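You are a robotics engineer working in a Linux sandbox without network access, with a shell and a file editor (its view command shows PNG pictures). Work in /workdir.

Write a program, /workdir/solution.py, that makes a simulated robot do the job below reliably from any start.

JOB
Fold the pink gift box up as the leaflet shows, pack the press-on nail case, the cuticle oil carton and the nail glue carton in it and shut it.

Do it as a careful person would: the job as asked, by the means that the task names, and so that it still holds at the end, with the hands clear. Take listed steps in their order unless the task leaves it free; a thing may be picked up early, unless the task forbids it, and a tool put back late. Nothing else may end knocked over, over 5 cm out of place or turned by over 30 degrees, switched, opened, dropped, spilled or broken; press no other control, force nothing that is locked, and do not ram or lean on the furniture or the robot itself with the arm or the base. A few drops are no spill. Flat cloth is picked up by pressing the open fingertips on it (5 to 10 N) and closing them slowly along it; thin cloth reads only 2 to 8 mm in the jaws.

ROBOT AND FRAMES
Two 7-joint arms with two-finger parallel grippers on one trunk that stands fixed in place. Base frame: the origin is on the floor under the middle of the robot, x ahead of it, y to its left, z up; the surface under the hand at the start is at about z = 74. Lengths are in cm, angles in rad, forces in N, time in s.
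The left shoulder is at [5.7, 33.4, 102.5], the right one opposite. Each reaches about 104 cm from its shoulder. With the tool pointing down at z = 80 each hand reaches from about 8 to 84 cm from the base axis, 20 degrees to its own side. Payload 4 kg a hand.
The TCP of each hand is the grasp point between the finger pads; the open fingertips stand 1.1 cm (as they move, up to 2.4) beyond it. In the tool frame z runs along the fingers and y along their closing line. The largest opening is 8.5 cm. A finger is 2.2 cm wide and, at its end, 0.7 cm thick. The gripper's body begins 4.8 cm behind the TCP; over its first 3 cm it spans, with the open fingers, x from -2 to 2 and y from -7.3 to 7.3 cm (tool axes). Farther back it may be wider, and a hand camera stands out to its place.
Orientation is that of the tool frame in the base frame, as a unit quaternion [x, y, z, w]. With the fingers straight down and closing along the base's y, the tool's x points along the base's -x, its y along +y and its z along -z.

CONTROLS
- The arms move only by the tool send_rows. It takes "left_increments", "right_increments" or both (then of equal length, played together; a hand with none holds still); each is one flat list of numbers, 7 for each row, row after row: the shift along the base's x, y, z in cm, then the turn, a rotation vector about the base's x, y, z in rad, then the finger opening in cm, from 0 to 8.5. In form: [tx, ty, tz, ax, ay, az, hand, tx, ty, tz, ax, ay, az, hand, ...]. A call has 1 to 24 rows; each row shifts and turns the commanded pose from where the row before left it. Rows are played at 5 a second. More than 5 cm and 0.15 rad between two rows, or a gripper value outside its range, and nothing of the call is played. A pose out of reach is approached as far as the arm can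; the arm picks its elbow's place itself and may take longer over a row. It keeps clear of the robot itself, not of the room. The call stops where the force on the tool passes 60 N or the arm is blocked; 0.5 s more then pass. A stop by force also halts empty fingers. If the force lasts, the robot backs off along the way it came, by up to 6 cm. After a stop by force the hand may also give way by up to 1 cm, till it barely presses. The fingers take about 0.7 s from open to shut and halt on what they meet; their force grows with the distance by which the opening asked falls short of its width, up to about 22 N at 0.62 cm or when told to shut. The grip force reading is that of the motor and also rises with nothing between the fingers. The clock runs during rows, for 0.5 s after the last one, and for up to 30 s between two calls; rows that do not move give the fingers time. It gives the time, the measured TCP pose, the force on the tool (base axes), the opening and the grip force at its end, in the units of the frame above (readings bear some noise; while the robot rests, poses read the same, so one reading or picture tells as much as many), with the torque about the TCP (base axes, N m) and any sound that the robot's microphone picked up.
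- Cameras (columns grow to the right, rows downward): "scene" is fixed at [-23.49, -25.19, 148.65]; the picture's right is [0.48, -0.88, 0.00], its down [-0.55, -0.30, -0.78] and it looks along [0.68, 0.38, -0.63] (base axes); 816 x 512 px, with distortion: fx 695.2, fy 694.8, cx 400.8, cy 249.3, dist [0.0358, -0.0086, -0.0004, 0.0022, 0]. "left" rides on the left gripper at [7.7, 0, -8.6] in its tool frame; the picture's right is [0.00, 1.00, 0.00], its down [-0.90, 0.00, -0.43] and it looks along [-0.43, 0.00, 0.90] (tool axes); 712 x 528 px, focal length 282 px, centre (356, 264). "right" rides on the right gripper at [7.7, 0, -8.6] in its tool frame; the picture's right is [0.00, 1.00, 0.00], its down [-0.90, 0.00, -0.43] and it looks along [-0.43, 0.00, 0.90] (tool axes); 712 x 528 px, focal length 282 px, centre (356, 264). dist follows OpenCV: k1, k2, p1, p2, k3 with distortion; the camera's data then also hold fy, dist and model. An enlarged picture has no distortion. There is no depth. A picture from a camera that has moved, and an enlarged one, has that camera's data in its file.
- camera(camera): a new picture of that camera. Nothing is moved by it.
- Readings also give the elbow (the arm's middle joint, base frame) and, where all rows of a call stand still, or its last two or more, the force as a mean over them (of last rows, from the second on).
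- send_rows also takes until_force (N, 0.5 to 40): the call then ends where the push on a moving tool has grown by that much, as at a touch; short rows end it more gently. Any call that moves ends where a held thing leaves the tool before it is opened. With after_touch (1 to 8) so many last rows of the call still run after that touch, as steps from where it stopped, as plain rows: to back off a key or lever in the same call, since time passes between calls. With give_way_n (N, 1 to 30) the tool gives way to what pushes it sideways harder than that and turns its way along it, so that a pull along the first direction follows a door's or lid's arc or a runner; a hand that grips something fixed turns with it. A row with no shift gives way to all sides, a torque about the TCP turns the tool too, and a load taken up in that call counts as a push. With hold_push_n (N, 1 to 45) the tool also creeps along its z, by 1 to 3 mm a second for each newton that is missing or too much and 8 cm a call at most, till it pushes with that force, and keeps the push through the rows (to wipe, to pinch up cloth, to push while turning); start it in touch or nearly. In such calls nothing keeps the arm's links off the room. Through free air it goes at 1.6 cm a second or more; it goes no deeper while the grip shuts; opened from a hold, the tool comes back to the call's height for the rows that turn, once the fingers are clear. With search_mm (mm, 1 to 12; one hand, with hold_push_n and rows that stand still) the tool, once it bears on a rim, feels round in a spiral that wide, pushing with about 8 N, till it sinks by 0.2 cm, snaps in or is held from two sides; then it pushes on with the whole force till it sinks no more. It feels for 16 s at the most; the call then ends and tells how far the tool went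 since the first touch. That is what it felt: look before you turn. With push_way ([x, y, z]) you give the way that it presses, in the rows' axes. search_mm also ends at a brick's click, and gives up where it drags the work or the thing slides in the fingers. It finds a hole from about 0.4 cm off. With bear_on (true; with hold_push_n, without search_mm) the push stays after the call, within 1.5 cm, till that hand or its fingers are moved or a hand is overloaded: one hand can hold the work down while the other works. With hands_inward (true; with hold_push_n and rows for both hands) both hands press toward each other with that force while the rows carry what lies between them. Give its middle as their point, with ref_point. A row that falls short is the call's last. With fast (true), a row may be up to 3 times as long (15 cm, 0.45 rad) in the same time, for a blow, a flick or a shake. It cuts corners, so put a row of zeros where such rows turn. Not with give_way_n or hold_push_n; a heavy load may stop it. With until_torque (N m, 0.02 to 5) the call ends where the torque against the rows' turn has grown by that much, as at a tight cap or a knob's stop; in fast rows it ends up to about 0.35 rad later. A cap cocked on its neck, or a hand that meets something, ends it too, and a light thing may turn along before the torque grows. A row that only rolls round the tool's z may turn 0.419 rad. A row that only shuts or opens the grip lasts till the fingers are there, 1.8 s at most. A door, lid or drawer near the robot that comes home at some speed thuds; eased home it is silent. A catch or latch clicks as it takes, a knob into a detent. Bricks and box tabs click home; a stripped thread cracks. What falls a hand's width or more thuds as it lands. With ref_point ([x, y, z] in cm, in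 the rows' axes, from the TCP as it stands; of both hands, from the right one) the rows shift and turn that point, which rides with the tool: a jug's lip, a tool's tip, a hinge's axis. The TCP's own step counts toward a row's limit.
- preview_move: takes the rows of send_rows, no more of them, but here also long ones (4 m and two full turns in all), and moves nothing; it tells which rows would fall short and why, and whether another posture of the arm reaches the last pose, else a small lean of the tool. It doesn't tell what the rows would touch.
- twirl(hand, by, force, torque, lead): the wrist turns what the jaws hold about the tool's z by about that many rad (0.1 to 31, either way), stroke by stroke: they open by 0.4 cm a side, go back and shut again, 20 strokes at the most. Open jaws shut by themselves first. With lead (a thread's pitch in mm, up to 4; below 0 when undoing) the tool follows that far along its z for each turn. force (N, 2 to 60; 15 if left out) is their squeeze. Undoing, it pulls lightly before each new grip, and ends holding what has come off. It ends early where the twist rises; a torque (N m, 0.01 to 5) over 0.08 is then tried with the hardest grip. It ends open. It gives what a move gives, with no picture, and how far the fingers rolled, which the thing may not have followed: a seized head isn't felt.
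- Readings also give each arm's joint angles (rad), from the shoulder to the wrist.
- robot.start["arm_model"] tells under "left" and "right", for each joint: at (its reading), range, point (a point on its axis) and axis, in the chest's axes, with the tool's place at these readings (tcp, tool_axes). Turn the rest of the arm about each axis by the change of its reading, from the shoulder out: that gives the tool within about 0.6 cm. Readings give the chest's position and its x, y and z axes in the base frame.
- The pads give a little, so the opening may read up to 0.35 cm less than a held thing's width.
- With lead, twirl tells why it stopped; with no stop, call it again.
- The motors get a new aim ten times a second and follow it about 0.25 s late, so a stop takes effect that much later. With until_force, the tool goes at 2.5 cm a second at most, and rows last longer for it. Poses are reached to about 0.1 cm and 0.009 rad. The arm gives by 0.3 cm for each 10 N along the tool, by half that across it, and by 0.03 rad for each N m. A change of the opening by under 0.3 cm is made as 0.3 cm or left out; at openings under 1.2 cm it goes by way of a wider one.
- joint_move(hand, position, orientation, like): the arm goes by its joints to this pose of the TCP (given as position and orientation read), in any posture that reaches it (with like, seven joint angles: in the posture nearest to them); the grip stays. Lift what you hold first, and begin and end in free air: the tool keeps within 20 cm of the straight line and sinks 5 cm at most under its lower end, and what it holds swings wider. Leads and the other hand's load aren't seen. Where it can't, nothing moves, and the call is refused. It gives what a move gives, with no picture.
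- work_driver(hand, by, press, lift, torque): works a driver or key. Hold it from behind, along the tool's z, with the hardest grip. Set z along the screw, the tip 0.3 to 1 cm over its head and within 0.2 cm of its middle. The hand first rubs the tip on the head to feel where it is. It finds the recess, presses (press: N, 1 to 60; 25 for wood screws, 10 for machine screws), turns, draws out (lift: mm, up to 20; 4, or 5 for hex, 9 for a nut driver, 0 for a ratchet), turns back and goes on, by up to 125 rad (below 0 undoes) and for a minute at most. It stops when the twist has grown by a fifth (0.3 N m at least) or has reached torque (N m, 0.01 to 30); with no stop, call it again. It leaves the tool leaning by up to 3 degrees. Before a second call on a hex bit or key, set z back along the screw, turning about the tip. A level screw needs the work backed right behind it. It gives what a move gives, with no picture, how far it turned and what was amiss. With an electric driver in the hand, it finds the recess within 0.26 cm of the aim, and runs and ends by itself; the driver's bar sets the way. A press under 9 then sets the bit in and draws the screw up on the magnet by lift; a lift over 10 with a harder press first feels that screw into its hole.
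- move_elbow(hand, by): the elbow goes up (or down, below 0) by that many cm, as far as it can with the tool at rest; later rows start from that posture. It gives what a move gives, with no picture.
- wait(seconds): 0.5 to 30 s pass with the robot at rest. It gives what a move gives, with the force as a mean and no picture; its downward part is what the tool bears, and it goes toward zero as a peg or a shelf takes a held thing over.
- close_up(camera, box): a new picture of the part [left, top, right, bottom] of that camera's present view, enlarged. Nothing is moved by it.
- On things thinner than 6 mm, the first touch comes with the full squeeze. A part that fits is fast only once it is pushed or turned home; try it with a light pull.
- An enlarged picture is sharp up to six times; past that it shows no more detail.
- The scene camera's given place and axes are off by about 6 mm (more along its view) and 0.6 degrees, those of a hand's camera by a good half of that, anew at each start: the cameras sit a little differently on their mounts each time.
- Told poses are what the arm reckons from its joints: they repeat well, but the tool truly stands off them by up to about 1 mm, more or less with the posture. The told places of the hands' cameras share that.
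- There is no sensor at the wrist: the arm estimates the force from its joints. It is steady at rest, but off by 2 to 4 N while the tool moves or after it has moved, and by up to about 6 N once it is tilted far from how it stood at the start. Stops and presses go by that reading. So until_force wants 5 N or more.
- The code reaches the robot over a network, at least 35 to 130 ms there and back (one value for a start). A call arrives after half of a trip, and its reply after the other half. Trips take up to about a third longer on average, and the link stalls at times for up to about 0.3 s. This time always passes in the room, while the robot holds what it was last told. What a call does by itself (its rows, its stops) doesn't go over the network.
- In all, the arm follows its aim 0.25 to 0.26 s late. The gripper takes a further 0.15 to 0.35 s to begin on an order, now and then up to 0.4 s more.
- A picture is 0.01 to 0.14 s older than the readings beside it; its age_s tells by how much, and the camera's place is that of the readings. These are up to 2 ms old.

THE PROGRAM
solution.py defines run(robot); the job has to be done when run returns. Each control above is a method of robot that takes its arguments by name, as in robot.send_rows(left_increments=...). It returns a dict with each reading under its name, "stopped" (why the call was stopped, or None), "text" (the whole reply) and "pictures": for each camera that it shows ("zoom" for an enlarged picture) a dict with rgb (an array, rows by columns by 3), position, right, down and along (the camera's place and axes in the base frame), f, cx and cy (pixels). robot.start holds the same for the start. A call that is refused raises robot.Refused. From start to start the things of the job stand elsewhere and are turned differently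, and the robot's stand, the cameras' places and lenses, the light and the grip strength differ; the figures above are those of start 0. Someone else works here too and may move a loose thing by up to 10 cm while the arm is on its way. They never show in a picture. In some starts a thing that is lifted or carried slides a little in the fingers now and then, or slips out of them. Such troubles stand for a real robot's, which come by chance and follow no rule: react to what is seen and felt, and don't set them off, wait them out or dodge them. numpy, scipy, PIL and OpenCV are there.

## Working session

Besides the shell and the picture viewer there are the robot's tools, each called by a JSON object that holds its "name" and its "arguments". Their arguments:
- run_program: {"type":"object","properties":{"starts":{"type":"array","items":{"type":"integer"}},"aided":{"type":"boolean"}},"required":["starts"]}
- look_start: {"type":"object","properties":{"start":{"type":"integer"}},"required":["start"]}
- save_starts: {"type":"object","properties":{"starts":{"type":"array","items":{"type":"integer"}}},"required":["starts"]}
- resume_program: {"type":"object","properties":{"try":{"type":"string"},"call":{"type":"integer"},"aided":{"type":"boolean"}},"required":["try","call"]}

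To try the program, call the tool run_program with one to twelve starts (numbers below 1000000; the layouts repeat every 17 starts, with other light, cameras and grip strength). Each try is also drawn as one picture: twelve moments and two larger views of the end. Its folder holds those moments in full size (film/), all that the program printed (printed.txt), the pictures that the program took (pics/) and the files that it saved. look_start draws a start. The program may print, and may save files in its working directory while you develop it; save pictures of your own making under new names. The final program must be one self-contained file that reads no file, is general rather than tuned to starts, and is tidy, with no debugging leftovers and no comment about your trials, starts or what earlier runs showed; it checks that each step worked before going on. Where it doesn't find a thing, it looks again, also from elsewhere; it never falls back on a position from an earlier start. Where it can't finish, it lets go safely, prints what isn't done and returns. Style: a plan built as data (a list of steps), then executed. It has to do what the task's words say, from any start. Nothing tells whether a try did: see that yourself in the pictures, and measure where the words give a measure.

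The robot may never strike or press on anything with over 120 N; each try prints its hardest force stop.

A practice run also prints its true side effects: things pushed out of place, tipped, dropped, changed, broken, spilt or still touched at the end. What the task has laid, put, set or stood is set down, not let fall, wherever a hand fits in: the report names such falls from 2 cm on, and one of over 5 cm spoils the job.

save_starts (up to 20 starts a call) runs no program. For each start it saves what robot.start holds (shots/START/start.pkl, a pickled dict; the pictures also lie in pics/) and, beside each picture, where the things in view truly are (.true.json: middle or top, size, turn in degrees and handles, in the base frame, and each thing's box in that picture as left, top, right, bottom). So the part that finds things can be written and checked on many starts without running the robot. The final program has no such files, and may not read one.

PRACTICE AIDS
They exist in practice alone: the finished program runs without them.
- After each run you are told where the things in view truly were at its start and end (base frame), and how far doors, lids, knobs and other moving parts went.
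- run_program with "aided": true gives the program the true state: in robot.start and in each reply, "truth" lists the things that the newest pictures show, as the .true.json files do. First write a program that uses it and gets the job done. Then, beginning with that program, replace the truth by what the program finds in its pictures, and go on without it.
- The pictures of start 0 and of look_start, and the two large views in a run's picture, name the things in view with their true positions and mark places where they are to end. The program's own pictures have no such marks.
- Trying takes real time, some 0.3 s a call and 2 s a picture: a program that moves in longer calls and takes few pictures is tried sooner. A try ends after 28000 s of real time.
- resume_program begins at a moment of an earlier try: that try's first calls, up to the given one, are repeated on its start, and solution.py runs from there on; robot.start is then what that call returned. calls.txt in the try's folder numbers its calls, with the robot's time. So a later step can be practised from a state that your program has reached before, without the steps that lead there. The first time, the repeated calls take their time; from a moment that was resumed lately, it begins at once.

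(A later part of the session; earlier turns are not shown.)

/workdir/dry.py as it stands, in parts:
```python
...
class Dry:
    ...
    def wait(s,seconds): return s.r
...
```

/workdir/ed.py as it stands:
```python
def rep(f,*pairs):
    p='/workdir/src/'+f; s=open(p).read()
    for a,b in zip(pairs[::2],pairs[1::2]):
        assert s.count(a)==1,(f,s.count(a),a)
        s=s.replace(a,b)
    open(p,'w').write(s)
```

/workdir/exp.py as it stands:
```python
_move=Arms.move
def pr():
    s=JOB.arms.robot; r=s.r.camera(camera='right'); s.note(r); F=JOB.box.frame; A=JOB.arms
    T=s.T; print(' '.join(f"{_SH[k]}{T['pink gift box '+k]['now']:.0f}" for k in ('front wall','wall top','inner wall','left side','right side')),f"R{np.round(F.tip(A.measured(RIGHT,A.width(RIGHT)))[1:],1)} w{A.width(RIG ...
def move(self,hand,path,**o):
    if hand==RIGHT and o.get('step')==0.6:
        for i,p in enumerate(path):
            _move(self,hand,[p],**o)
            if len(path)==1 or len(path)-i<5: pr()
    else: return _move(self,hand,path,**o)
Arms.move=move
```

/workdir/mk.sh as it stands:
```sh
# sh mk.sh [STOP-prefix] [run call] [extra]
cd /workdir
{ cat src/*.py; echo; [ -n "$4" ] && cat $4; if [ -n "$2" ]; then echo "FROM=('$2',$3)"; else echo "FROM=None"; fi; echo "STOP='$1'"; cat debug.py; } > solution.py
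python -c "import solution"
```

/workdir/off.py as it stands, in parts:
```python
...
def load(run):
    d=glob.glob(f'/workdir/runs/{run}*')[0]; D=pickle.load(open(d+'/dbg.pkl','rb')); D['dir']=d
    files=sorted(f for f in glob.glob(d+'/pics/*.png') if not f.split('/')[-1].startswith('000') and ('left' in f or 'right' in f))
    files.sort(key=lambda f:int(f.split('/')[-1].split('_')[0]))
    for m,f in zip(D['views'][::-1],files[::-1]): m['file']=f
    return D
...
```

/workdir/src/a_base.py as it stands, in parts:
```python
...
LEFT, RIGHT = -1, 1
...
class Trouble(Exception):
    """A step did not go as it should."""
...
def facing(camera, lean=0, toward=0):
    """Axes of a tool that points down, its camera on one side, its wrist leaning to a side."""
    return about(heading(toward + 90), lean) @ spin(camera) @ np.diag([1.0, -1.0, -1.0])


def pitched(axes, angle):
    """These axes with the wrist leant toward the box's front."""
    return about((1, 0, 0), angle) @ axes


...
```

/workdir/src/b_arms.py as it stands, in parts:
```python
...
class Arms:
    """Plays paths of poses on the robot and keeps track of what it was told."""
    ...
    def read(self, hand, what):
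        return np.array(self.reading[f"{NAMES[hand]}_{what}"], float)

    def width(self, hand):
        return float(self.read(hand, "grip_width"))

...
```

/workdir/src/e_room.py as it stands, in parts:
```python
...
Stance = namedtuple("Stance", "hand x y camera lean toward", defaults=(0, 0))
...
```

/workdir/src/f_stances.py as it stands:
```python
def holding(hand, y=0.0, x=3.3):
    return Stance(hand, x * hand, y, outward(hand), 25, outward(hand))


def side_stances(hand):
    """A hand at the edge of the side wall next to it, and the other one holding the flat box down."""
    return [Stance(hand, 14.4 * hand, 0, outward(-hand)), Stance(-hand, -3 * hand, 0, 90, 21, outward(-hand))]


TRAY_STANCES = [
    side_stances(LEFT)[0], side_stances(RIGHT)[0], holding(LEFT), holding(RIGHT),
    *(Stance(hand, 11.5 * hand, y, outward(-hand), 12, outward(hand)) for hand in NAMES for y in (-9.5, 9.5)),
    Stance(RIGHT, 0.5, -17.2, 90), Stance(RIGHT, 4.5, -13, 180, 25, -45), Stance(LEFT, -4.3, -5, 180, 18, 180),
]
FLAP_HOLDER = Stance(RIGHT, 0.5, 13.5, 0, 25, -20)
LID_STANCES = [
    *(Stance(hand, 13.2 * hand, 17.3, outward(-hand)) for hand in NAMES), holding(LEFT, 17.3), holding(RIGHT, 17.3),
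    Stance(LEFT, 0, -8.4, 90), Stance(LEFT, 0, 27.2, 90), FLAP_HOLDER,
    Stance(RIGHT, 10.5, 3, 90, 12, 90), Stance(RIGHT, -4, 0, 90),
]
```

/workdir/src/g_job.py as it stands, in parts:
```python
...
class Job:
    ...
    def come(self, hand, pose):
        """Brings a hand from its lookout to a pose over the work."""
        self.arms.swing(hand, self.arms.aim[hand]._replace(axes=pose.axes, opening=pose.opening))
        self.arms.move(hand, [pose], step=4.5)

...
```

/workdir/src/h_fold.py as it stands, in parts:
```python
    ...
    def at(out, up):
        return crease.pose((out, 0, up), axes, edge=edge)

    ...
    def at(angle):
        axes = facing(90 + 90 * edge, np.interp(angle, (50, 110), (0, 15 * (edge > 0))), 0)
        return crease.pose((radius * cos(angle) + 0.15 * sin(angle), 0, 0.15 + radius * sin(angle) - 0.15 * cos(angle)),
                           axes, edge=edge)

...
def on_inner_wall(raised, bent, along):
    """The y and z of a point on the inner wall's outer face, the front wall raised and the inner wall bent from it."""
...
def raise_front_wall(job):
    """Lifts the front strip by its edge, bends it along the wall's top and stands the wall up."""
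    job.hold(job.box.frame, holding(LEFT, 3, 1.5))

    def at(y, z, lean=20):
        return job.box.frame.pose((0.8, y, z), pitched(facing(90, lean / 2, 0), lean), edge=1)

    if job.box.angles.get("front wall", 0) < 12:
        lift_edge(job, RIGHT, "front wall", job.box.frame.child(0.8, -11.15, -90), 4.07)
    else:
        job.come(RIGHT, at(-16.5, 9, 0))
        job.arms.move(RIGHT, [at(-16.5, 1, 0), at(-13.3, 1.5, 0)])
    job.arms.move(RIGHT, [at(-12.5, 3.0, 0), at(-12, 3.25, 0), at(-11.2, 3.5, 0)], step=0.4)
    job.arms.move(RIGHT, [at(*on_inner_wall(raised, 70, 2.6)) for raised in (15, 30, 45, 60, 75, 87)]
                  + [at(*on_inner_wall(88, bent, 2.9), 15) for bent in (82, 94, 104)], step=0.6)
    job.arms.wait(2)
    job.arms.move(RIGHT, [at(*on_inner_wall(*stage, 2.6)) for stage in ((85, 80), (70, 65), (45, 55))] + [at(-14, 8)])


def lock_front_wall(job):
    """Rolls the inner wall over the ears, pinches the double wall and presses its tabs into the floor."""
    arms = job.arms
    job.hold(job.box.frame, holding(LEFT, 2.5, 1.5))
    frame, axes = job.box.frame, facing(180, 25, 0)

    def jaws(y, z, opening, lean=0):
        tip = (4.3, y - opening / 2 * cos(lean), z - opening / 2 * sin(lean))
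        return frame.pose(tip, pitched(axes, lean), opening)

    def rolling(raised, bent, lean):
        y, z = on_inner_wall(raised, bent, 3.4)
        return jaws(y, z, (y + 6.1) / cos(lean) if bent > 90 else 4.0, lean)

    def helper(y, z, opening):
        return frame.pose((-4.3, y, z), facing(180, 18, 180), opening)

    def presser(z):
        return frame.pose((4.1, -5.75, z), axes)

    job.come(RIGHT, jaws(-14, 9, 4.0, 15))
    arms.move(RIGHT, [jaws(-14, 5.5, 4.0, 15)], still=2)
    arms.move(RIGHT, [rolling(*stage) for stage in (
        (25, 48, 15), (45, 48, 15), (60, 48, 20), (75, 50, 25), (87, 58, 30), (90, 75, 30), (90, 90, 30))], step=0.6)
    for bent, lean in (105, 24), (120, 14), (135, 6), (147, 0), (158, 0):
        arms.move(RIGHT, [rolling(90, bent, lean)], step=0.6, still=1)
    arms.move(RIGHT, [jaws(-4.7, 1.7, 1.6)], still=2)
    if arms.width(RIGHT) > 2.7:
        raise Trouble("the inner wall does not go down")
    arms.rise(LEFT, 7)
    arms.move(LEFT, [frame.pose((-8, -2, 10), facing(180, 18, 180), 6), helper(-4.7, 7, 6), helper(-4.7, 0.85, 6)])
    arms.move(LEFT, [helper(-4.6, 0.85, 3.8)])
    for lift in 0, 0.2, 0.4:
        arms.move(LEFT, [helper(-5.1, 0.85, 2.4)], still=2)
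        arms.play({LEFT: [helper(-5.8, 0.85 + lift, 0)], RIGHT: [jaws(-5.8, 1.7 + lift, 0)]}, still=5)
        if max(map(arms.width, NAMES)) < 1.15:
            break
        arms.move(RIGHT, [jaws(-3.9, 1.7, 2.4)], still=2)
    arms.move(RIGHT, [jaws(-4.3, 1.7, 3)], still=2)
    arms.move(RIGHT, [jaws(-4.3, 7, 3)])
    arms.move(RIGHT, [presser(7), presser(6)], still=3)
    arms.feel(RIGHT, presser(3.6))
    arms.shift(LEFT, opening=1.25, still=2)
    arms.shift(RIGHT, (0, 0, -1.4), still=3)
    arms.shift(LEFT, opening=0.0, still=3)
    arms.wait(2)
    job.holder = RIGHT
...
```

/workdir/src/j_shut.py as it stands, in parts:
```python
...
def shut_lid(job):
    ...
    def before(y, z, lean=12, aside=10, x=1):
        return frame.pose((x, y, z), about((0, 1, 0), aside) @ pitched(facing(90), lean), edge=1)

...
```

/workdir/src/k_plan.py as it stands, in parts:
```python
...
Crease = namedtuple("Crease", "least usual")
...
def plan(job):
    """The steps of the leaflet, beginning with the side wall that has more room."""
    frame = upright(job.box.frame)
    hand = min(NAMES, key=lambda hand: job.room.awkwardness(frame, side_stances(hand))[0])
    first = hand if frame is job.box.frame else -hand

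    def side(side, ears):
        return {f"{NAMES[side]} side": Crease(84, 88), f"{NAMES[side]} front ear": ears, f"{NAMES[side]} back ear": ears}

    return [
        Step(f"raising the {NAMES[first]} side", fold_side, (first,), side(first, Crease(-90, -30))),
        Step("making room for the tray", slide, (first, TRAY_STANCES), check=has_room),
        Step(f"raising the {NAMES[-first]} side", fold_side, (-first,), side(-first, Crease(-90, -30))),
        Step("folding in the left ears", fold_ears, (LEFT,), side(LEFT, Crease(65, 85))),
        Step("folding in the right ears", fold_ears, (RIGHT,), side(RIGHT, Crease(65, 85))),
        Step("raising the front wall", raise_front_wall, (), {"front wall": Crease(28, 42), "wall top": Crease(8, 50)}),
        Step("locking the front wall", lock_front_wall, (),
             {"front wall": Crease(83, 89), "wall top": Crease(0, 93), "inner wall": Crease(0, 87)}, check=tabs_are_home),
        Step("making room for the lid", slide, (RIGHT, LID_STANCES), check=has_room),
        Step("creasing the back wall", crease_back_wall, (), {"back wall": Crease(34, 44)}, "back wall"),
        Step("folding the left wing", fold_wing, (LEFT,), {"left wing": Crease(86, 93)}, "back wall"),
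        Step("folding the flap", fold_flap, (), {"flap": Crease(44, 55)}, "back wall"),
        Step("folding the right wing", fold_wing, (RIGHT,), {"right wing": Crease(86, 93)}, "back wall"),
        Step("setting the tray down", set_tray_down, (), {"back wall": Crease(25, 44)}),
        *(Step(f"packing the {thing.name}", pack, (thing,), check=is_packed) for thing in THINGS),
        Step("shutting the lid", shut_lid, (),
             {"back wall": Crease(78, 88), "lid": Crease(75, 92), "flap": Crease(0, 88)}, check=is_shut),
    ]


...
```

```bash
cd /workdir; cat clear.py | head -30; python - <<'EOF'
from ed import rep
rep('h_fold.py','''for raised in (15, 30, 45, 60, 75, 87)]
                  + [at(*on_inner_wall(88, bent, 2.9), 15) for bent in (82, 94, 104)], step=0.6)
    job.arms.wait(2)
    job.arms.move(RIGHT, [at(*on_inner_wall(*stage, 2.6)) for stage in ((85, 80), (70, 65), (45, 55))] + [at(-14, 8)])
''','''for raised in (15, 30, 45, 60, 75, 87)], step=0.6)
    job.arms.wait(2)
    job.arms.move(RIGHT, [at(*on_inner_wall(70, 65, 2.6)), at(*on_inner_wall(45, 50, 2.6)), at(-14, 8)])
''','pitched(facing(90, lean / 2, 0), lean)','pitched(facing(90), lean)',
'holding(LEFT, 3, 1.5))','FRONT_HOLDER)','holding(LEFT, 2.5, 1.5))','FRONT_HOLDER)',
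'(25, 48, 15), (45, 48, 15), (60, 48, 20), (75, 50, 25), (87, 58, 30)','(25, 40, 15), (45, 42, 15), (60, 45, 20), (75, 50, 25), (87, 58, 30)')
rep('f_stances.py','TRAY_STANCES = [','FRONT_HOLDER = Stance(LEFT, -1.2, 2.8, 180, 28, 152)\nTRAY_STANCES = [','Stance(LEFT, -4.3, -5, 180, 18, 180),','Stance(LEFT, -4.3, -5, 180, 18, 180), FRONT_HOLDER,')
rep('k_plan.py','"wall top": Crease(8, 50)','"wall top": Crease(8, 35)')
EOF
python dry.py | grep front; sh mk.sh 'making room for the lid' 058_start10 129 exp.py
```

```text
import numpy as np, itertools
from dev import reach
def boxes(w):
    "tool-frame boxes (x0,x1,y0,y1,z0,z1), z from the TCP"
    t=reach(w); B=[]
    for s in (1,-1):
        def add(hx,y0,y1,z0,z1): B.append((-hx,hx,*sorted((s*y0,s*y1)),z0,z1))
        add(1.1,w/2,w/2+0.55,t-0.7,t); add(1.1,w/2,w/2+1.27,t-3.75,t-0.7)
        k=6.3+1.5*w/8.5; a=w/2+3.0
        add(1.35,w/2,a,t-5.2,t-3.75); add(1.5,w/2*0.6,(a+k)/2+0.5,(t-5.2-5.2)/2,t-5.2); add(1.9,0,k,-7.2,min(-4.8,(t-10.4)/2))
    B+=[(-1.9,1.9,-4.6,4.6,-10.1,-4.8),(-3.7,3.7,-2.6,2.6,-30,-10.1),(-2.6,2.6,-3.7,3.7,-30,-10.1),(-5.4,-3.1,-1.7,1.7,-11.9,-8.3),(6.4,9.8,-1.5,1.5,-11.5,-8.3),(3.4,7.9,-4.5,4.5,-16.5,-13.9)]
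    return np.array(B)
def pts(w):
    return np.vstack([np.array(list(itertools.product(*[np.linspace(b[2*i],b[2*i+1],2+int((b[2*i+1]-b[2*i])/1.2)) for i in range(3)]))) for b in boxes(w)])
def dist(P,pose):
    p,R,w=pose; Q=(P-p)@R; B=boxes(w)
    d=np.maximum(B[None,:,0::2]-Q[:,None],Q[:,None]-B[None,:,1::2])
    return (np.linalg.norm(np.maximum(d,0),axis=2)+np.minimum(d.max(2),0)).min()
def gap(a,b):
    return min(dist(pts(a[2])@a[1].T+a[0],b),dist(pts(b[2])@b[1].T+b[0],a))

def where(a,b):
    P=pts(a[2]); W=P@a[1].T+a[0]; Q=(W-b[0])@b[1]; B=boxes(b[2])
    d=np.maximum(B[None,:,0::2]-Q[:,None],Q[:,None]-B[None,:,1::2]); D=(np.linalg.norm(np.maximum(d,0),axis=2)+np.minimum(d.max(2),0)).min(1); i=D.argmin()
    return f'L{np.round(P[i],1)} R{np.round(Q[i],1)}'
raising the front wall (3.5, 'job.arms.move(RIGHT, [at(*on_inner_wall(raised, 70', 'L[-1.9 -6.3 -4.8] R[ 4.  -3.6  0.8]') 131
locking the front wall (2.2, 'arms.rise(hand, 10)', 'L[-5.4 -0.6 -8.3] R[11.3  0.5 -6.8]') 169
```

{"name": "resume_program", "arguments": {"try": "058_start10", "call": 129, "aided": true}}

```text
start 10: the program ran to its end; ended at 463 s after 90 calls; force stops 0; side effects: none; picture: runs/064_start10/film.png
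truly, at the start (base frame, cm): pink gift box middle [42.5, 5.5, 74.1], turned -71.0 degrees; press-on nail case middle [37.1, -17.9, 75.6], turned -4.0 degrees; pink gift box inside top [42.6, 5.6, 74.3], turned -71.0 degrees; cuticle oil carton middle [45.1, -18.5, 75.8], turned -94.0 degrees; nail glue carton middle [51.9, -19.0, 75.6], turned -94.0 degrees; pink gift box left lid wing middle [55.0, 19.6, 74.1], turned to 0.0 degrees (shut 90.0, open 0.0); pink gift box left back ear middle [46.9, 17.9, 74.1], turned to 0.0 degrees (shut 90.0, open 0.0); pink gift box lid middle [57.7, 10.7, 74.1], turned to -0.0 degrees (shut 90.0, open 0.0); pink gift box back wall middle [50.3, 8.2, 74.1], turned to -0.0 degrees (shut 90.0, open 0.0); order board middle [44.3, -18.4, 74.4], turned -94.0 degrees; pink gift box left side middle [39.1, 15.3, 74.1], turned to 0.0 degrees (shut 90.0, open 0.0); pink gift box lid flap middle [64.7, 13.1, 74.1], turned to 0.0 degrees (shut 90.0, open 0.0); pink gift box right lid wing middle [61.0, 2.0, 74.1], turned to 0.0 degrees (shut 90.0, open 0.0); pink gift box right back ear middle [53.6, -1.5, 74.1], turned to 0.0 degrees (shut 90.0, open 0.0); pink gift box left front ear middle [31.1, 12.5, 74.1], turned to -0.0 degrees (shut 90.0, open 0.0); pink gift box right side middle [45.8, -4.3, 74.1], turned to 0.0 degrees (shut 90.0, open 0.0)
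truly, at the end (base frame, cm): pink gift box middle [45.1, 7.1, 74.2], turned -84.0 degrees; press-on nail case middle [37.1, -17.9, 75.6], turned -4.0 degrees; pink gift box inside top [45.3, 7.1, 74.3], turned -84.0 degrees; cuticle oil carton middle [45.1, -18.5, 75.8], turned -94.0 degrees; nail glue carton middle [51.9, -19.0, 75.6], turned -94.0 degrees; pink gift box right back ear middle [51.8, 2.0, 76.4], turned to 83.7 degrees (shut 90.0, open 0.0); pink gift box right side middle [45.9, -1.0, 76.3], turned to 88.8 degrees (shut 90.0, open 0.0); pink gift box left back ear middle [50.7, 13.3, 76.2], turned to 83.2 degrees (shut 90.0, open 0.0); pink gift box left side middle [44.3, 15.2, 76.3], turned to 91.5 degrees (shut 90.0, open 0.0); pink gift box right front ear middle [39.9, 1.1, 76.4], turned to 89.5 degrees (shut 90.0, open 0.0); pink gift box left lid wing middle [60.5, 17.9, 74.2], turned to 0.0 degrees (shut 90.0, open 0.0); pink gift box wall top middle [39.3, 6.5, 78.5], turned to 81.9 degrees (shut 90.0, open 0.0); pink gift box right lid wing middle [62.4, -0.5, 74.2], turned to 0.0 degrees (shut 90.0, open 0.0); pink gift box back wall middle [53.4, 7.9, 74.2], turned to -0.2 degrees (shut 90.0, open 0.0); pink gift box inner wall middle [39.7, 6.6, 76.4], turned to 97.1 degrees (shut 90.0, open 0.0); pink gift box front wall middle [39.0, 6.5, 76.3], turned to 89.4 degrees (shut 90.0, open 0.0)
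truly, parts that move: pink gift box left lid wing turns from 90 (shut) to 0 (open) degrees: 0 at the start, 0 to 0 on the way, 0 at the end; pink gift box left back ear turns from 90 (shut) to 0 (open) degrees: 0 at the start, 0 to 84 on the way, 83.2 at the end; pink gift box lid turns from 90 (shut) to 0 (open) degrees: -0 at the start, -0.2 to -0 on the way, -0.1 at the end; pink gift box back wall turns from 90 (shut) to 0 (open) degrees: -0 at the start, -0.6 to 0.3 on the way, -0.2 at the end; pink gift box left side turns from 90 (shut) to 0 (open) degrees: 0 at the start, 0 to 91.8 on the way, 91.5 at the end; pink gift box lid flap turns from 90 (shut) to 0 (open) degrees: 0 at the start, 0 to 0 on the way, 0 at the end; pink gift box right lid wing turns from 90 (shut) to 0 (open) degrees: 0 at the start, 0 to 0 on the way, 0 at the end; pink gift box right back ear turns from 90 (shut) to 0 (open) degrees: 0 at the start, 0 to 83.8 on the way, 83.7 at the end
fw40 wt15 iw51 Ls91 Rs89 R[-9.6  5.9] w0.0 F[-3. -0.]
fw55 wt16 iw53 Ls91 Rs88 R[-7.8  6.4] w0.0 F[-3.  0.]
fw69 wt16 iw55 Ls91 Rs88 R[-6.1  6.4] w0.0 F[-3.  2.]
fw81 wt16 iw55 Ls91 Rs88 R[-4.7  6.1] w0.0 F[-2.  3.]
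#159 raising the front wall: Ls=90/91 Rs=88/90 Lfe=87/85 Rfe=85/84 Lbe=84/85 Rbe=84/88 fw=42/38 wt=6/37 iw=29/0 err[-0.01 -0.06]0 @45,7,-84 g((3.8), 150) F(32, 135)
fw84 wt9 iw34 Ls91 Rs87 R[-7.4  7. ] w3.95 F[-4. -0.]
fw91 wt13 iw45 Ls91 Rs87 R[-5.3  6.2] w4.0 F[-4.  1.]
fw91 wt19 iw58 Ls92 Rs87 R[-4.7  5.2] w4.03 F[-7.  6.]
fw91 wt21 iw69 Ls91 Rs87 R[-4.6  4.4] w4.09 F[-8.  8.]
fw91 wt19 iw89 Ls92 Rs87 R[-4.5  3.6] w3.95 F[-6.  5.]
fw91 wt18 iw108 Ls92 Rs87 R[-4.7  3.1] w3.25 F[-5.  4.]
fw91 wt16 iw122 Ls92 Rs87 R[-4.8  2.8] w2.83 F[-6.  4.]
fw91 wt18 iw131 Ls92 Rs87 R[-5.1  2.5] w2.27 F[-6.  7.]
fw91 wt26 iw130 Ls92 Rs87 R[-5.2  2.3] w1.99 F[-5.  9.]
#206 locking the front wall: Ls=92/91 Lfe=90/85 Rfe=90/84 fw=89/88 wt=82/93 iw=97/87 err[-0.07 -0.07]1 @45,7,-85 g((3.0), 199) F(31, 165) 198:click, click
calls 206 t 463 real 114
```

```bash
cd /workdir; python - <<'EOF'
from ed import rep
s=open('src/h_fold.py').read()
a=s.index('    job.come(RIGHT, jaws(-14, 9'); b=s.index('    for bent, lean in (105, 24)')
s=s[:a]+'''    if job.box.angles["wall top"] + job.box.angles["inner wall"] < 80:
        path = [jaws(-14, 5.5, 4.0, 15)] + [rolling(*stage) for stage in (
            (25, 40, 15), (45, 42, 15), (60, 45, 20), (75, 50, 25), (87, 58, 30), (90, 75, 30), (90, 90, 30))]
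    else:
        path = [jaws(-1.7 - behind, 6.2, 5.5, 35) for behind in (5, 0)]
    job.come(RIGHT, path[0]._replace(point=path[0].point + (0, 0, 4)))
    arms.move(RIGHT, path[:1], still=2)
    arms.move(RIGHT, path[1:], step=0.6)
'''+s[b:]
open('src/h_fold.py','w').write(s)
rep('k_plan.py','"wall top": Crease(8, 35)}','"wall top": Crease(8, 35), "inner wall": Crease(-20, 0)}')
EOF
cat >> exp.py <<'EOF'
_rise=Arms.rise
ONCE=[0]
def rise(self,hand,height,**o):
    if hand==LEFT and height==7 and not ONCE[0]: ONCE[0]=1; raise Trouble('test abort')
    return _rise(self,hand,height,**o)
Arms.rise=rise
EOF
sh mk.sh 'making room for the lid' 058_start10 129 exp.py
```

```text
(no output)
```

{"name": "resume_program", "arguments": {"try": "058_start10", "call": 129, "aided": true}}

```text
start 10: the program ran to its end; ended at 620 s after 158 calls; force stops 0; side effects: none; picture: runs/065_start10/film.png
truly, at the start (base frame, cm): pink gift box middle [42.5, 5.5, 74.1], turned -71.0 degrees; press-on nail case middle [37.1, -17.9, 75.6], turned -4.0 degrees; pink gift box inside top [42.6, 5.6, 74.3], turned -71.0 degrees; cuticle oil carton middle [45.1, -18.5, 75.8], turned -94.0 degrees; nail glue carton middle [51.9, -19.0, 75.6], turned -94.0 degrees; pink gift box left lid wing middle [55.0, 19.6, 74.1], turned to 0.0 degrees (shut 90.0, open 0.0); pink gift box left back ear middle [46.9, 17.9, 74.1], turned to 0.0 degrees (shut 90.0, open 0.0); pink gift box lid middle [57.7, 10.7, 74.1], turned to -0.0 degrees (shut 90.0, open 0.0); pink gift box back wall middle [50.3, 8.2, 74.1], turned to -0.0 degrees (shut 90.0, open 0.0); order board middle [44.3, -18.4, 74.4], turned -94.0 degrees; pink gift box left side middle [39.1, 15.3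, 74.1], turned to 0.0 degrees (shut 90.0, open 0.0); pink gift box lid flap middle [64.7, 13.1, 74.1], turned to 0.0 degrees (shut 90.0, open 0.0); pink gift box right lid wing middle [61.0, 2.0, 74.1], turned to 0.0 degrees (shut 90.0, open 0.0); pink gift box right back ear middle [53.6, -1.5, 74.1], turned to 0.0 degrees (shut 90.0, open 0.0); pink gift box left front ear middle [31.1, 12.5, 74.1], turned to -0.0 degrees (shut 90.0, open 0.0); pink gift box right side middle [45.8, -4.3, 74.1], turned to 0.0 degrees (shut 90.0, open 0.0)
truly, at the end (base frame, cm): pink gift box middle [45.6, 7.2, 74.2], turned -83.0 degrees; press-on nail case middle [37.1, -17.9, 75.6], turned -4.0 degrees; pink gift box inside top [45.7, 7.2, 74.3], turned -83.0 degrees; cuticle oil carton middle [45.1, -18.5, 75.8], turned -94.0 degrees; nail glue carton middle [51.9, -19.0, 75.6], turned -94.0 degrees; pink gift box right back ear middle [52.4, 2.1, 76.5], turned to 83.6 degrees (shut 90.0, open 0.0); pink gift box right side middle [46.6, -1.0, 76.3], turned to 85.4 degrees (shut 90.0, open 0.0); pink gift box left back ear middle [50.9, 13.7, 76.3], turned to 82.1 degrees (shut 90.0, open 0.0); pink gift box left side middle [44.5, 15.3, 76.3], turned to 90.3 degrees (shut 90.0, open 0.0); pink gift box left lid wing middle [60.6, 18.5, 74.2], turned to -0.0 degrees (shut 90.0, open 0.0); pink gift box right front ear middle [40.3, 0.9, 76.5], turned to 85.1 degrees (shut 90.0, open 0.0); pink gift box right lid wing middle [63.0, 0.1, 74.2], turned to -0.0 degrees (shut 90.0, open 0.0); pink gift box inner wall middle [36.3, 6.0, 80.3], turned to 20.1 degrees (shut 90.0, open 0.0); pink gift box back wall middle [53.8, 8.3, 74.2], turned to 0.1 degrees (shut 90.0, open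 0.0); pink gift box wall top middle [36.7, 6.1, 77.8], turned to 12.1 degrees (shut 90.0, open 0.0); order board middle [44.3, -18.4, 74.4], turned -94.0 degrees
truly, parts that move: pink gift box left lid wing turns from 90 (shut) to 0 (open) degrees: 0 at the start, 0 to 0 on the way, -0 at the end; pink gift box left back ear turns from 90 (shut) to 0 (open) degrees: 0 at the start, 0 to 84 on the way, 82.1 at the end; pink gift box lid turns from 90 (shut) to 0 (open) degrees: -0 at the start, -0.2 to -0 on the way, -0.1 at the end; pink gift box back wall turns from 90 (shut) to 0 (open) degrees: -0 at the start, -0 to 0.3 on the way, 0.1 at the end; pink gift box left side turns from 90 (shut) to 0 (open) degrees: 0 at the start, 0 to 91.7 on the way, 90.3 at the end; pink gift box lid flap turns from 90 (shut) to 0 (open) degrees: 0 at the start, 0 to 0 on the way, 0 at the end; pink gift box right lid wing turns from 90 (shut) to 0 (open) degrees: 0 at the start, 0 to 0 on the way, -0 at the end; pink gift box right back ear turns from 90 (shut) to 0 (open) degrees: 0 at the start, 0 to 83.8 on the way, 83.6 at the end
fw41 wt25 iw37 Ls90 Rs89 R[-9.5  5.9] w0.0 F[-4. -0.]
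fw55 wt26 iw39 Ls90 Rs88 R[-7.9  6.4] w0.0 F[-3.  2.]
fw69 wt27 iw40 Ls90 Rs88 R[-6.1  6.4] w0.0 F[-3.  4.]
fw81 wt27 iw40 Ls90 Rs88 R[-4.7  6.2] w0.0 F[-1.  4.]
raising the front wall: not done yet
fw60 wt12 iw20 Ls91 Rs87 R[-9.6  5.7] w0.0 F[-3. -2.]
fw75 wt13 iw20 Ls91 Rs87 R[-7.9  6.2] w0.0 F[-3. -1.]
fw89 wt16 iw23 Ls91 Rs87 R[-6.2  6.1] w0.0 F[-4. -0.]
fw91 wt25 iw33 Ls91 Rs87 R[-5.   5.9] w0.0 F[-5.  1.]
raising the front wall: not done yet
fw61 wt12 iw20 Ls91 Rs87 R[-9.6  5.8] w0.0 F[-3.  0.]
fw76 wt12 iw20 Ls91 Rs86 R[-7.9  6.3] w0.0 F[-1.  2.]
fw90 wt14 iw22 Ls91 Rs86 R[-6.2  6.2] w0.0 F[-1.  0.]
fw91 wt25 iw34 Ls91 Rs86 R[-4.9  6. ] w0.0 F[-3.  2.]
raising the front wall: not done yet
fw61 wt12 iw20 Ls91 Rs86 R[-9.6  5.9] w0.0 F[-0. -2.]
fw76 wt12 iw20 Ls91 Rs86 R[-7.9  6.2] w0.0 F[-1. -1.]
fw89 wt14 iw21 Ls91 Rs86 R[-6.2  6.2] w0.0 F[-2. -1.]
fw91 wt24 iw33 Ls91 Rs86 R[-5.1  6. ] w0.0 F[-4.  0.]
raising the front wall: not done yet
fw60 wt12 iw20 Ls92 Rs86 R[-9.7  5.8] w0.0 F[-3. -2.]
fw75 wt12 iw20 Ls92 Rs86 R[-8.   6.2] w0.0 F[-3. -1.]
fw89 wt14 iw21 Ls92 Rs86 R[-6.3  6.2] w0.0 F[-4. -0.]
fw91 wt24 iw33 Ls92 Rs85 R[-5.  6.] w0.0 F[-5.  2.]
raising the front wall: not done yet
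#267 raising the front wall: Ls=90/91 Rs=85/90 Lfe=87/85 Rfe=85/84 Lbe=82/85 Rbe=84/88 fw=52/52 wt=12/2 iw=20/31 err[-0.02  0.02]-0 @46,7,-83 g((3.4), 204) F(32, 192)
Giving up: raising the front wall did not work.
Not done: raising the front wall, locking the front wall, making room for the lid, creasing the back wall, folding the left wing, folding the flap, folding the right wing, setting the tray down, packing the press-on nail case, packing the cuticle oil carton, packing the nail glue carton, shutting the lid
calls 267 t 620 real 216
```

```bash
cd /workdir; python - <<'EOF'
from ed import rep
rep('k_plan.py',', "inner wall": Crease(-20, 0)}','}')
rep('h_fold.py','if job.box.angles["wall top"] + job.box.angles["inner wall"] < 80:','if job.box.angles["wall top"] + job.box.angles.get("inner wall", 0) < 80:',
'''    for bent, lean in (105, 24), (120, 14), (135, 6), (147, 0), (158, 0):
        arms.move(RIGHT, [rolling(90, bent, lean)], step=0.6, still=1)
    arms.move(RIGHT, [jaws(-4.7, 1.7, 1.6)], still=2)
    if arms.width(RIGHT) > 2.7:
''','''    for pose in rolling(90, 105, 24), rolling(90, 120, 14), rolling(90, 135, 6), jaws(-4, 2.5, 2.1), jaws(-4.8, 2.4, 1.3):
        arms.move(RIGHT, [pose], step=0.6, still=2)
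    if arms.width(RIGHT) > 2.5:
''','jaws(-5.8, 1.7 + lift, 0)','jaws(-5.8, 2.4 + lift, 0)','jaws(-3.9, 1.7, 2.4)','jaws(-4.1, 2.4, 2.1)','jaws(-4.3, 1.7, 3)','jaws(-4.3, 2.4, 3)')
EOF
sed -i 's/if len(path)==1 or len(path)-i<5: pr()/if len(path)==1 or len(path)-i<2: pr()/' exp.py
python - <<'EOF'
import pickle
p='/workdir/runs/065_start10/dbg.pkl'; D=pickle.load(open(p,'rb')); s=D['states'][267]; s['box'][1].update({'wall top':33,'inner wall':0}); pickle.dump(D,open(p,'wb'))
EOF
sh mk.sh 'making room for the lid' 065_start10 267 exp.py; tail -3 runs/065_start10/calls.txt | cut -c1-100; wc -l runs/065_start10/calls.txt
```

```text
285 619.6 s joint_move
286 619.7 s camera
287 619.9 s camera
287 runs/065_start10/calls.txt
```

{"name": "resume_program", "arguments": {"try": "065_start10", "call": 287, "aided": true}}

```text
start 10: the program ran to its end; ended at 750 s after 84 calls; force stops 0; side effects: none; picture: runs/066_start10/film.png
truly, at the start (base frame, cm): pink gift box middle [42.5, 5.5, 74.1], turned -71.0 degrees; press-on nail case middle [37.1, -17.9, 75.6], turned -4.0 degrees; pink gift box inside top [42.6, 5.6, 74.3], turned -71.0 degrees; cuticle oil carton middle [45.1, -18.5, 75.8], turned -94.0 degrees; nail glue carton middle [51.9, -19.0, 75.6], turned -94.0 degrees; pink gift box left lid wing middle [55.0, 19.6, 74.1], turned to 0.0 degrees (shut 90.0, open 0.0); pink gift box left back ear middle [46.9, 17.9, 74.1], turned to 0.0 degrees (shut 90.0, open 0.0); pink gift box lid middle [57.7, 10.7, 74.1], turned to -0.0 degrees (shut 90.0, open 0.0); pink gift box back wall middle [50.3, 8.2, 74.1], turned to -0.0 degrees (shut 90.0, open 0.0); order board middle [44.3, -18.4, 74.4], turned -94.0 degrees; pink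 gift box left side middle [39.1, 15.3, 74.1], turned to 0.0 degrees (shut 90.0, open 0.0); pink gift box lid flap middle [64.7, 13.1, 74.1], turned to 0.0 degrees (shut 90.0, open 0.0); pink gift box right lid wing middle [61.0, 2.0, 74.1], turned to 0.0 degrees (shut 90.0, open 0.0); pink gift box right back ear middle [53.6, -1.5, 74.1], turned to 0.0 degrees (shut 90.0, open 0.0); pink gift box left front ear middle [31.1, 12.5, 74.1], turned to -0.0 degrees (shut 90.0, open 0.0); pink gift box right side middle [45.8, -4.3, 74.1], turned to 0.0 degrees (shut 90.0, open 0.0)
truly, at the end (base frame, cm): pink gift box middle [46.0, 6.8, 74.2], turned -83.0 degrees; press-on nail case middle [37.1, -17.9, 75.6], turned -4.0 degrees; pink gift box inside top [46.2, 6.8, 74.3], turned -83.0 degrees; cuticle oil carton middle [45.1, -18.5, 75.8], turned -94.0 degrees; nail glue carton middle [51.9, -19.0, 75.6], turned -94.0 degrees; pink gift box right back ear middle [52.8, 1.8, 76.3], turned to 83.5 degrees (shut 90.0, open 0.0); pink gift box right side middle [47.0, -1.3, 76.3], turned to 89.8 degrees (shut 90.0, open 0.0); pink gift box left back ear middle [51.5, 13.2, 76.3], turned to 81.3 degrees (shut 90.0, open 0.0); pink gift box left side middle [45.1, 14.9, 76.3], turned to 91.0 degrees (shut 90.0, open 0.0); pink gift box left lid wing middle [61.2, 18.0, 74.2], turned to 0.0 degrees (shut 90.0, open 0.0); pink gift box right lid wing middle [63.4, -0.5, 74.2], turned to 0.0 degrees (shut 90.0, open 0.0); pink gift box wall top middle [40.2, 6.1, 78.5], turned to 86.6 degrees (shut 90.0, open 0.0); pink gift box back wall middle [54.3, 7.8, 74.2], turned to -0.2 degrees (shut 90.0, open 0.0); pink gift box inner wall middle [40.6, 6.2, 76.4], turned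 to 92.4 degrees (shut 90.0, open 0.0); pink gift box front wall middle [39.9, 6.1, 76.3], turned to 89.3 degrees (shut 90.0, open 0.0); order board middle [44.3, -18.4, 74.4], turned -94.0 degrees
truly, parts that move: pink gift box left lid wing turns from 90 (shut) to 0 (open) degrees: 0 at the start, 0 to 0 on the way, 0 at the end; pink gift box left back ear turns from 90 (shut) to 0 (open) degrees: 0 at the start, 0 to 84 on the way, 81.3 at the end; pink gift box lid turns from 90 (shut) to 0 (open) degrees: -0 at the start, -0.2 to -0 on the way, -0.1 at the end; pink gift box back wall turns from 90 (shut) to 0 (open) degrees: -0 at the start, -0.2 to 0.3 on the way, -0.2 at the end; pink gift box left side turns from 90 (shut) to 0 (open) degrees: 0 at the start, 0 to 91.7 on the way, 91 at the end; pink gift box lid flap turns from 90 (shut) to 0 (open) degrees: 0 at the start, 0 to 0 on the way, 0 at the end; pink gift box right lid wing turns from 90 (shut) to 0 (open) degrees: 0 at the start, 0 to 0 on the way, 0 at the end; pink gift box right back ear turns from 90 (shut) to 0 (open) degrees: 0 at the start, 0 to 83.8 on the way, 83.5 at the end
fw91 wt44 iw43 Ls91 Rs85 R[-4.4  4.4] w4.03 F[-6.  3.]
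fw91 wt58 iw45 Ls91 Rs85 R[-4.4  3.7] w3.89 F[-5.  4.]
fw91 wt74 iw47 Ls91 Rs87 R[-4.5  3.2] w3.25 F[-2.  4.]
fw88 wt95 iw45 Ls91 Rs90 R[-4.8  2.7] w2.69 F[-1.  4.]
fw89 wt97 iw58 Ls91 Rs90 R[-5.1  2.5] w2.04 F[0. 3.]
fw88 wt93 iw67 Ls91 Rs90 R[-5.2  2.5] w1.79 F[4. 2.]
locking the front wall: test abort
locking the front wall: not done yet
fw84 wt47 iw35 Ls91 Rs89 R[-4.4  4.7] w5.71 F[-6.  1.]
fw68 wt35 iw87 Ls91 Rs89 R[-5.   3.5] w4.31 F[-9.  0.]
fw85 wt69 iw57 Ls91 Rs90 R[-4.5  3.1] w3.47 F[-3.  1.]
fw87 wt78 iw65 Ls91 Rs90 R[-4.7  2.6] w2.77 F[-3.  2.]
fw90 wt86 iw74 Ls91 Rs90 R[-5.1  2.4] w1.88 F[-1.  1.]
fw89 wt81 iw84 Ls91 Rs90 R[-5.3  2.5] w1.6 F[1. 3.]
#339 locking the front wall: Ls=91/91 Rs=90/90 Lfe=90/85 Rfe=90/84 Lbe=81/85 Rbe=84/88 fw=89/88 wt=87/99 iw=92/87 err[-0.01 -0.03]1 @46,7,-84 g((2.9), 332) F(31, 306) 331:click, click
calls 339 t 750 real 95
```

```bash
cd /workdir && ls && wc -l src/*.py && cat src/a_base.py src/b_arms.py
```

```text
__pycache__
aided_tray.py
boxm.py
clear.py
data
debug.py
dev.py
dry.py
drypatch.py
ed.py
exp.py
geo.py
last.sh
lay.py
lg.sh
mk.sh
off.py
pics
proto.py
q.py
rect.py
rp.sh
runs
sheet.py
shots
solution.py
src
st.py
start0
t1.py
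t2.py
t3.py
t4.py
t5.py
t6.py
t7.py
topview.py
  117 src/a_base.py
  125 src/b_arms.py
   68 src/c_model.py
  192 src/d_sight.py
  108 src/e_room.py
   23 src/f_stances.py
  131 src/g_job.py
  243 src/h_fold.py
   97 src/i_pack.py
   57 src/j_shut.py
   72 src/k_plan.py
 1233 total
"""Fold the pink mailer box as its leaflet shows, pack three things in it and shut it.

Lengths are in cm, angles in degrees and forces in N. The box frame lies on the table under the
middle of the box's floor, with x to the box's right and y toward its lid.
"""
import math
import re
from collections import Counter, namedtuple
from contextlib import contextmanager

import cv2
import numpy as np
from scipy.optimize import least_squares, minimize
from scipy.spatial.transform import Rotation

LEFT, RIGHT = -1, 1
NAMES = {LEFT: "left", RIGHT: "right"}
TABLE = 74.0
CARD = 0.3
HALF_FINGER = 1.1
STIFFNESS = 20.0


class Trouble(Exception):
    """A step did not go as it should."""


# ---------------------------------------------------------------- geometry

Pose = namedtuple("Pose", "point axes opening")


def sin(angle):
    return np.sin(np.radians(angle))


def cos(angle):
    return np.cos(np.radians(angle))


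def wrap(angle, period=360):
    return (angle + period / 2) % period - period / 2


def heading(angle):
    return np.array([cos(angle), sin(angle), 0.0])


def about(axis, angle):
    """The rotation matrix of a turn about a unit vector."""
    x, y, z = axis
    cross = np.array([[0, -z, y], [z, 0, -x], [-y, x, 0]])
    return np.eye(3) + sin(angle) * cross + (1 - cos(angle)) * cross @ cross


def spin(angle):
    return about((0, 0, 1), angle)


def facing(camera, lean=0, toward=0):
    """Axes of a tool that points down, its camera on one side, its wrist leaning to a side."""
    return about(heading(toward + 90), lean) @ spin(camera) @ np.diag([1.0, -1.0, -1.0])


def pitched(axes, angle):
    """These axes with the wrist leant toward the box's front."""
    return about((1, 0, 0), angle) @ axes


def overhang(opening):
    """How far the fingertips stand beyond the TCP."""
    return math.sqrt(5.72 ** 2 - (opening / 2 - 0.6) ** 2) - 3.31


def bearing(hand, x, y):
    """The direction and the distance of a place from a hand's shoulder."""
    dx, dy = x - 5.7, y + 33.4 * hand
    return np.degrees(np.arctan2(dy, dx)), np.hypot(dx, dy)


def wrist(pose):
    return pose.point - 30 * pose.axes[:, 2]


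def roll(hand, pose):
    """How far the camera is turned from the direction in which the arm reaches out."""
    return wrap(math.degrees(math.atan2(pose.axes[1, 0], pose.axes[0, 0])) - bearing(hand, *wrist(pose)[:2])[0])


def outward(side):
    return 90 - 90 * side


class Frame(namedtuple("Frame", "x y yaw")):
    """A frame that lies on the table."""

    def to_base(self, points):
        return np.asarray(points, float) @ spin(self.yaw).T + (self.x, self.y, TABLE)

    def from_base(self, points):
        return (np.asarray(points, float) - (self.x, self.y, TABLE)) @ spin(self.yaw)

    def child(self, x, y, yaw=0):
        return Frame(*self.to_base((x, y, 0))[:2], self.yaw + yaw)

    def pose(self, tip, axes, opening=0.0, edge=0):
        """The pose with the fingertips at tip: their middle, or their edge on (1) or off (-1) the camera's side."""
        axes = spin(self.yaw) @ axes
        return Pose(self.to_base(tip) - axes @ (edge * HALF_FINGER, 0, overhang(opening)), axes, opening)

    def tip(self, pose, edge=0):
        return self.from_base(pose.point + pose.axes @ (edge * HALF_FINGER, 0, overhang(pose.opening)))


BASE = Frame(0, 0, 0)


# ---------------------------------------------------------------- the arms

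class Arms:
    """Plays paths of poses on the robot and keeps track of what it was told."""

    def __init__(self, robot):
        self.robot = robot
        self.reading = robot.start
        self.clicks = 0
        self.aim = {hand: self.measured(hand, min(8.5, max(0.0, self.width(hand)))) for hand in NAMES}

    def read(self, hand, what):
        return np.array(self.reading[f"{NAMES[hand]}_{what}"], float)

    def width(self, hand):
        return float(self.read(hand, "grip_width"))

    def force(self, hand):
        return self.read(hand, "wrist_force")

    def measured(self, hand, opening=None):
        axes = Rotation.from_quat(self.read(hand, "orientation")).as_matrix()
        return Pose(self.read(hand, "position"), axes, self.aim[hand].opening if opening is None else opening)

    def rows(self, paths, step, still):
        """The rows for each hand's path, and for each row the number of the pose that it leads to."""
        rows, goals = {hand: [] for hand in paths}, []
        for index, poses in enumerate(zip(*paths.values())):
            legs = {}
            for hand, end in zip(paths, poses):
                turn = Rotation.from_matrix(end.axes @ self.aim[hand].axes.T).as_rotvec()
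                legs[hand] = np.r_[end.point - self.aim[hand].point, turn]
                self.aim[hand] = end
            count = math.ceil(max(max(np.linalg.norm(leg[:3]) / step, np.linalg.norm(leg[3:]) / 0.14, 0.5)
                                  for leg in legs.values()) - 1e-6)
            goals += [index] * count
            for hand, leg in legs.items():
                rows[hand] += [[*(leg / count), self.aim[hand].opening]] * count
        rows = {hand: np.array(rows[hand] + [[0] * 6 + [self.aim[hand].opening]] * still) for hand in paths}
        return rows, goals + goals[-1:] * still

    def play(self, paths, step=3.0, still=0, **options):
        """Moves the hands along their paths, and goes on where only something slid off the fingers.

        Tells whether a touch that was asked for ended the move."""
        rows, goals = self.rows(paths, step, still)
        for first in range(0, len(goals), 24):
            part = {f"{NAMES[hand]}_increments": rows[hand][first:first + 24].ravel().tolist() for hand in rows}
            self.reading = self.robot.send_rows(**part, **options)
            self.clicks += self.reading["text"].count("click")
            stop = self.reading["stopped"]
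            if stop or "out of reach" in self.reading["text"]:
                self.aim.update({hand: self.measured(hand) for hand in rows})
                slip = re.search(r"row (\d+).*left the tool", stop or "")
                if slip:
                    goal = goals[min(first + int(slip[1]), len(goals)) - 1]
                    return self.play({hand: path[goal:] for hand, path in paths.items()}, step, still, **options)
                if stop and "until_force" in options:
                    return True
                raise Trouble(stop or "a pose was out of reach")
        return False

    def move(self, hand, path, **options):
        return self.play({hand: path}, **options)

    def shift(self, hand, by=(0, 0, 0), opening=None, **options):
        aim = self.aim[hand]
        return self.move(hand, [Pose(aim.point + by, aim.axes, aim.opening if opening is None else opening)], **options)

    def rise(self, hand, height, **options):
        """Goes straight up till the fingertips are that high over the table."""
        self.shift(hand, (0, 0, max(0.0, height - BASE.tip(self.aim[hand])[2])), **options)

    def feel(self, hand, pose, step=0.25):
        """Creeps toward a pose and tells whether something was met on the way."""
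        return self.move(hand, [pose], step=step, until_force=6)

    def swing(self, hand, pose):
        """Goes through free air to a pose, the camera passing round by the front."""
        start = self.aim[hand]
        middle = (start.point + pose.point) / 2
        camera = bearing(hand, *middle[:2])[0] + (roll(hand, start) + roll(hand, pose)) / 2
        via = [Pose(middle, facing(camera), pose.opening)] if abs(roll(hand, start) - roll(hand, pose)) > 120 else []
        self.move(hand, via + [pose], step=4.5)

    def bear(self, hand, force):
        """Presses down, and keeps doing so till the hand is moved."""
        self.shift(hand, still=4, hold_push_n=force, bear_on=True, push_way=[0, 0, -1])
        pose = self.measured(hand)
        self.aim[hand] = pose._replace(point=pose.point - (0, 0, force / STIFFNESS))

    def let_go(self, hand):
        """Sets down and releases whatever the fingers hold."""
        if self.width(hand) > self.aim[hand].opening + 0.1:
            aim = self.aim[hand]
            self.feel(hand, aim._replace(point=aim.point - (0, 0, BASE.tip(aim)[2])), step=0.35)
            self.shift(hand, opening=min(8.5, self.width(hand) + 1), still=3)

    def wait(self, seconds):
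        self.reading = self.robot.wait(seconds=seconds)

    def station(self, hand, pose):
        """Goes through free air to a pose, in a posture that leaves the wrist room to roll."""
        way = bearing(hand, *wrist(pose)[:2])[0]
        last = hand * math.radians(roll(hand, pose))
        elbow = np.interp(last, (-2.5, -1.9), (0.0, -0.3))
        like = [hand * math.radians(way) - elbow, 0.7, elbow, 1.5, -0.6 * elbow, 1.0, last + 0.8 * elbow]
        try:
            self.reading = self.robot.joint_move(
                hand=NAMES[hand], position=pose.point.tolist(), like=np.clip(like, -3, 3).tolist(),
                orientation=Rotation.from_matrix(pose.axes).as_quat().tolist())
        except self.robot.Refused:
            self.swing(hand, pose)
            return
        if self.reading["stopped"]:
            self.aim[hand] = self.measured(hand)
            raise Trouble(self.reading["stopped"])
        self.aim[hand] = pose._replace(opening=self.aim[hand].opening)
        if pose.opening != self.aim[hand].opening:
            self.move(hand, [pose], still=2)

    def picture(self, hand):
        return self.robot.camera(camera=NAMES[hand])["pictures"][NAMES[hand]]
```

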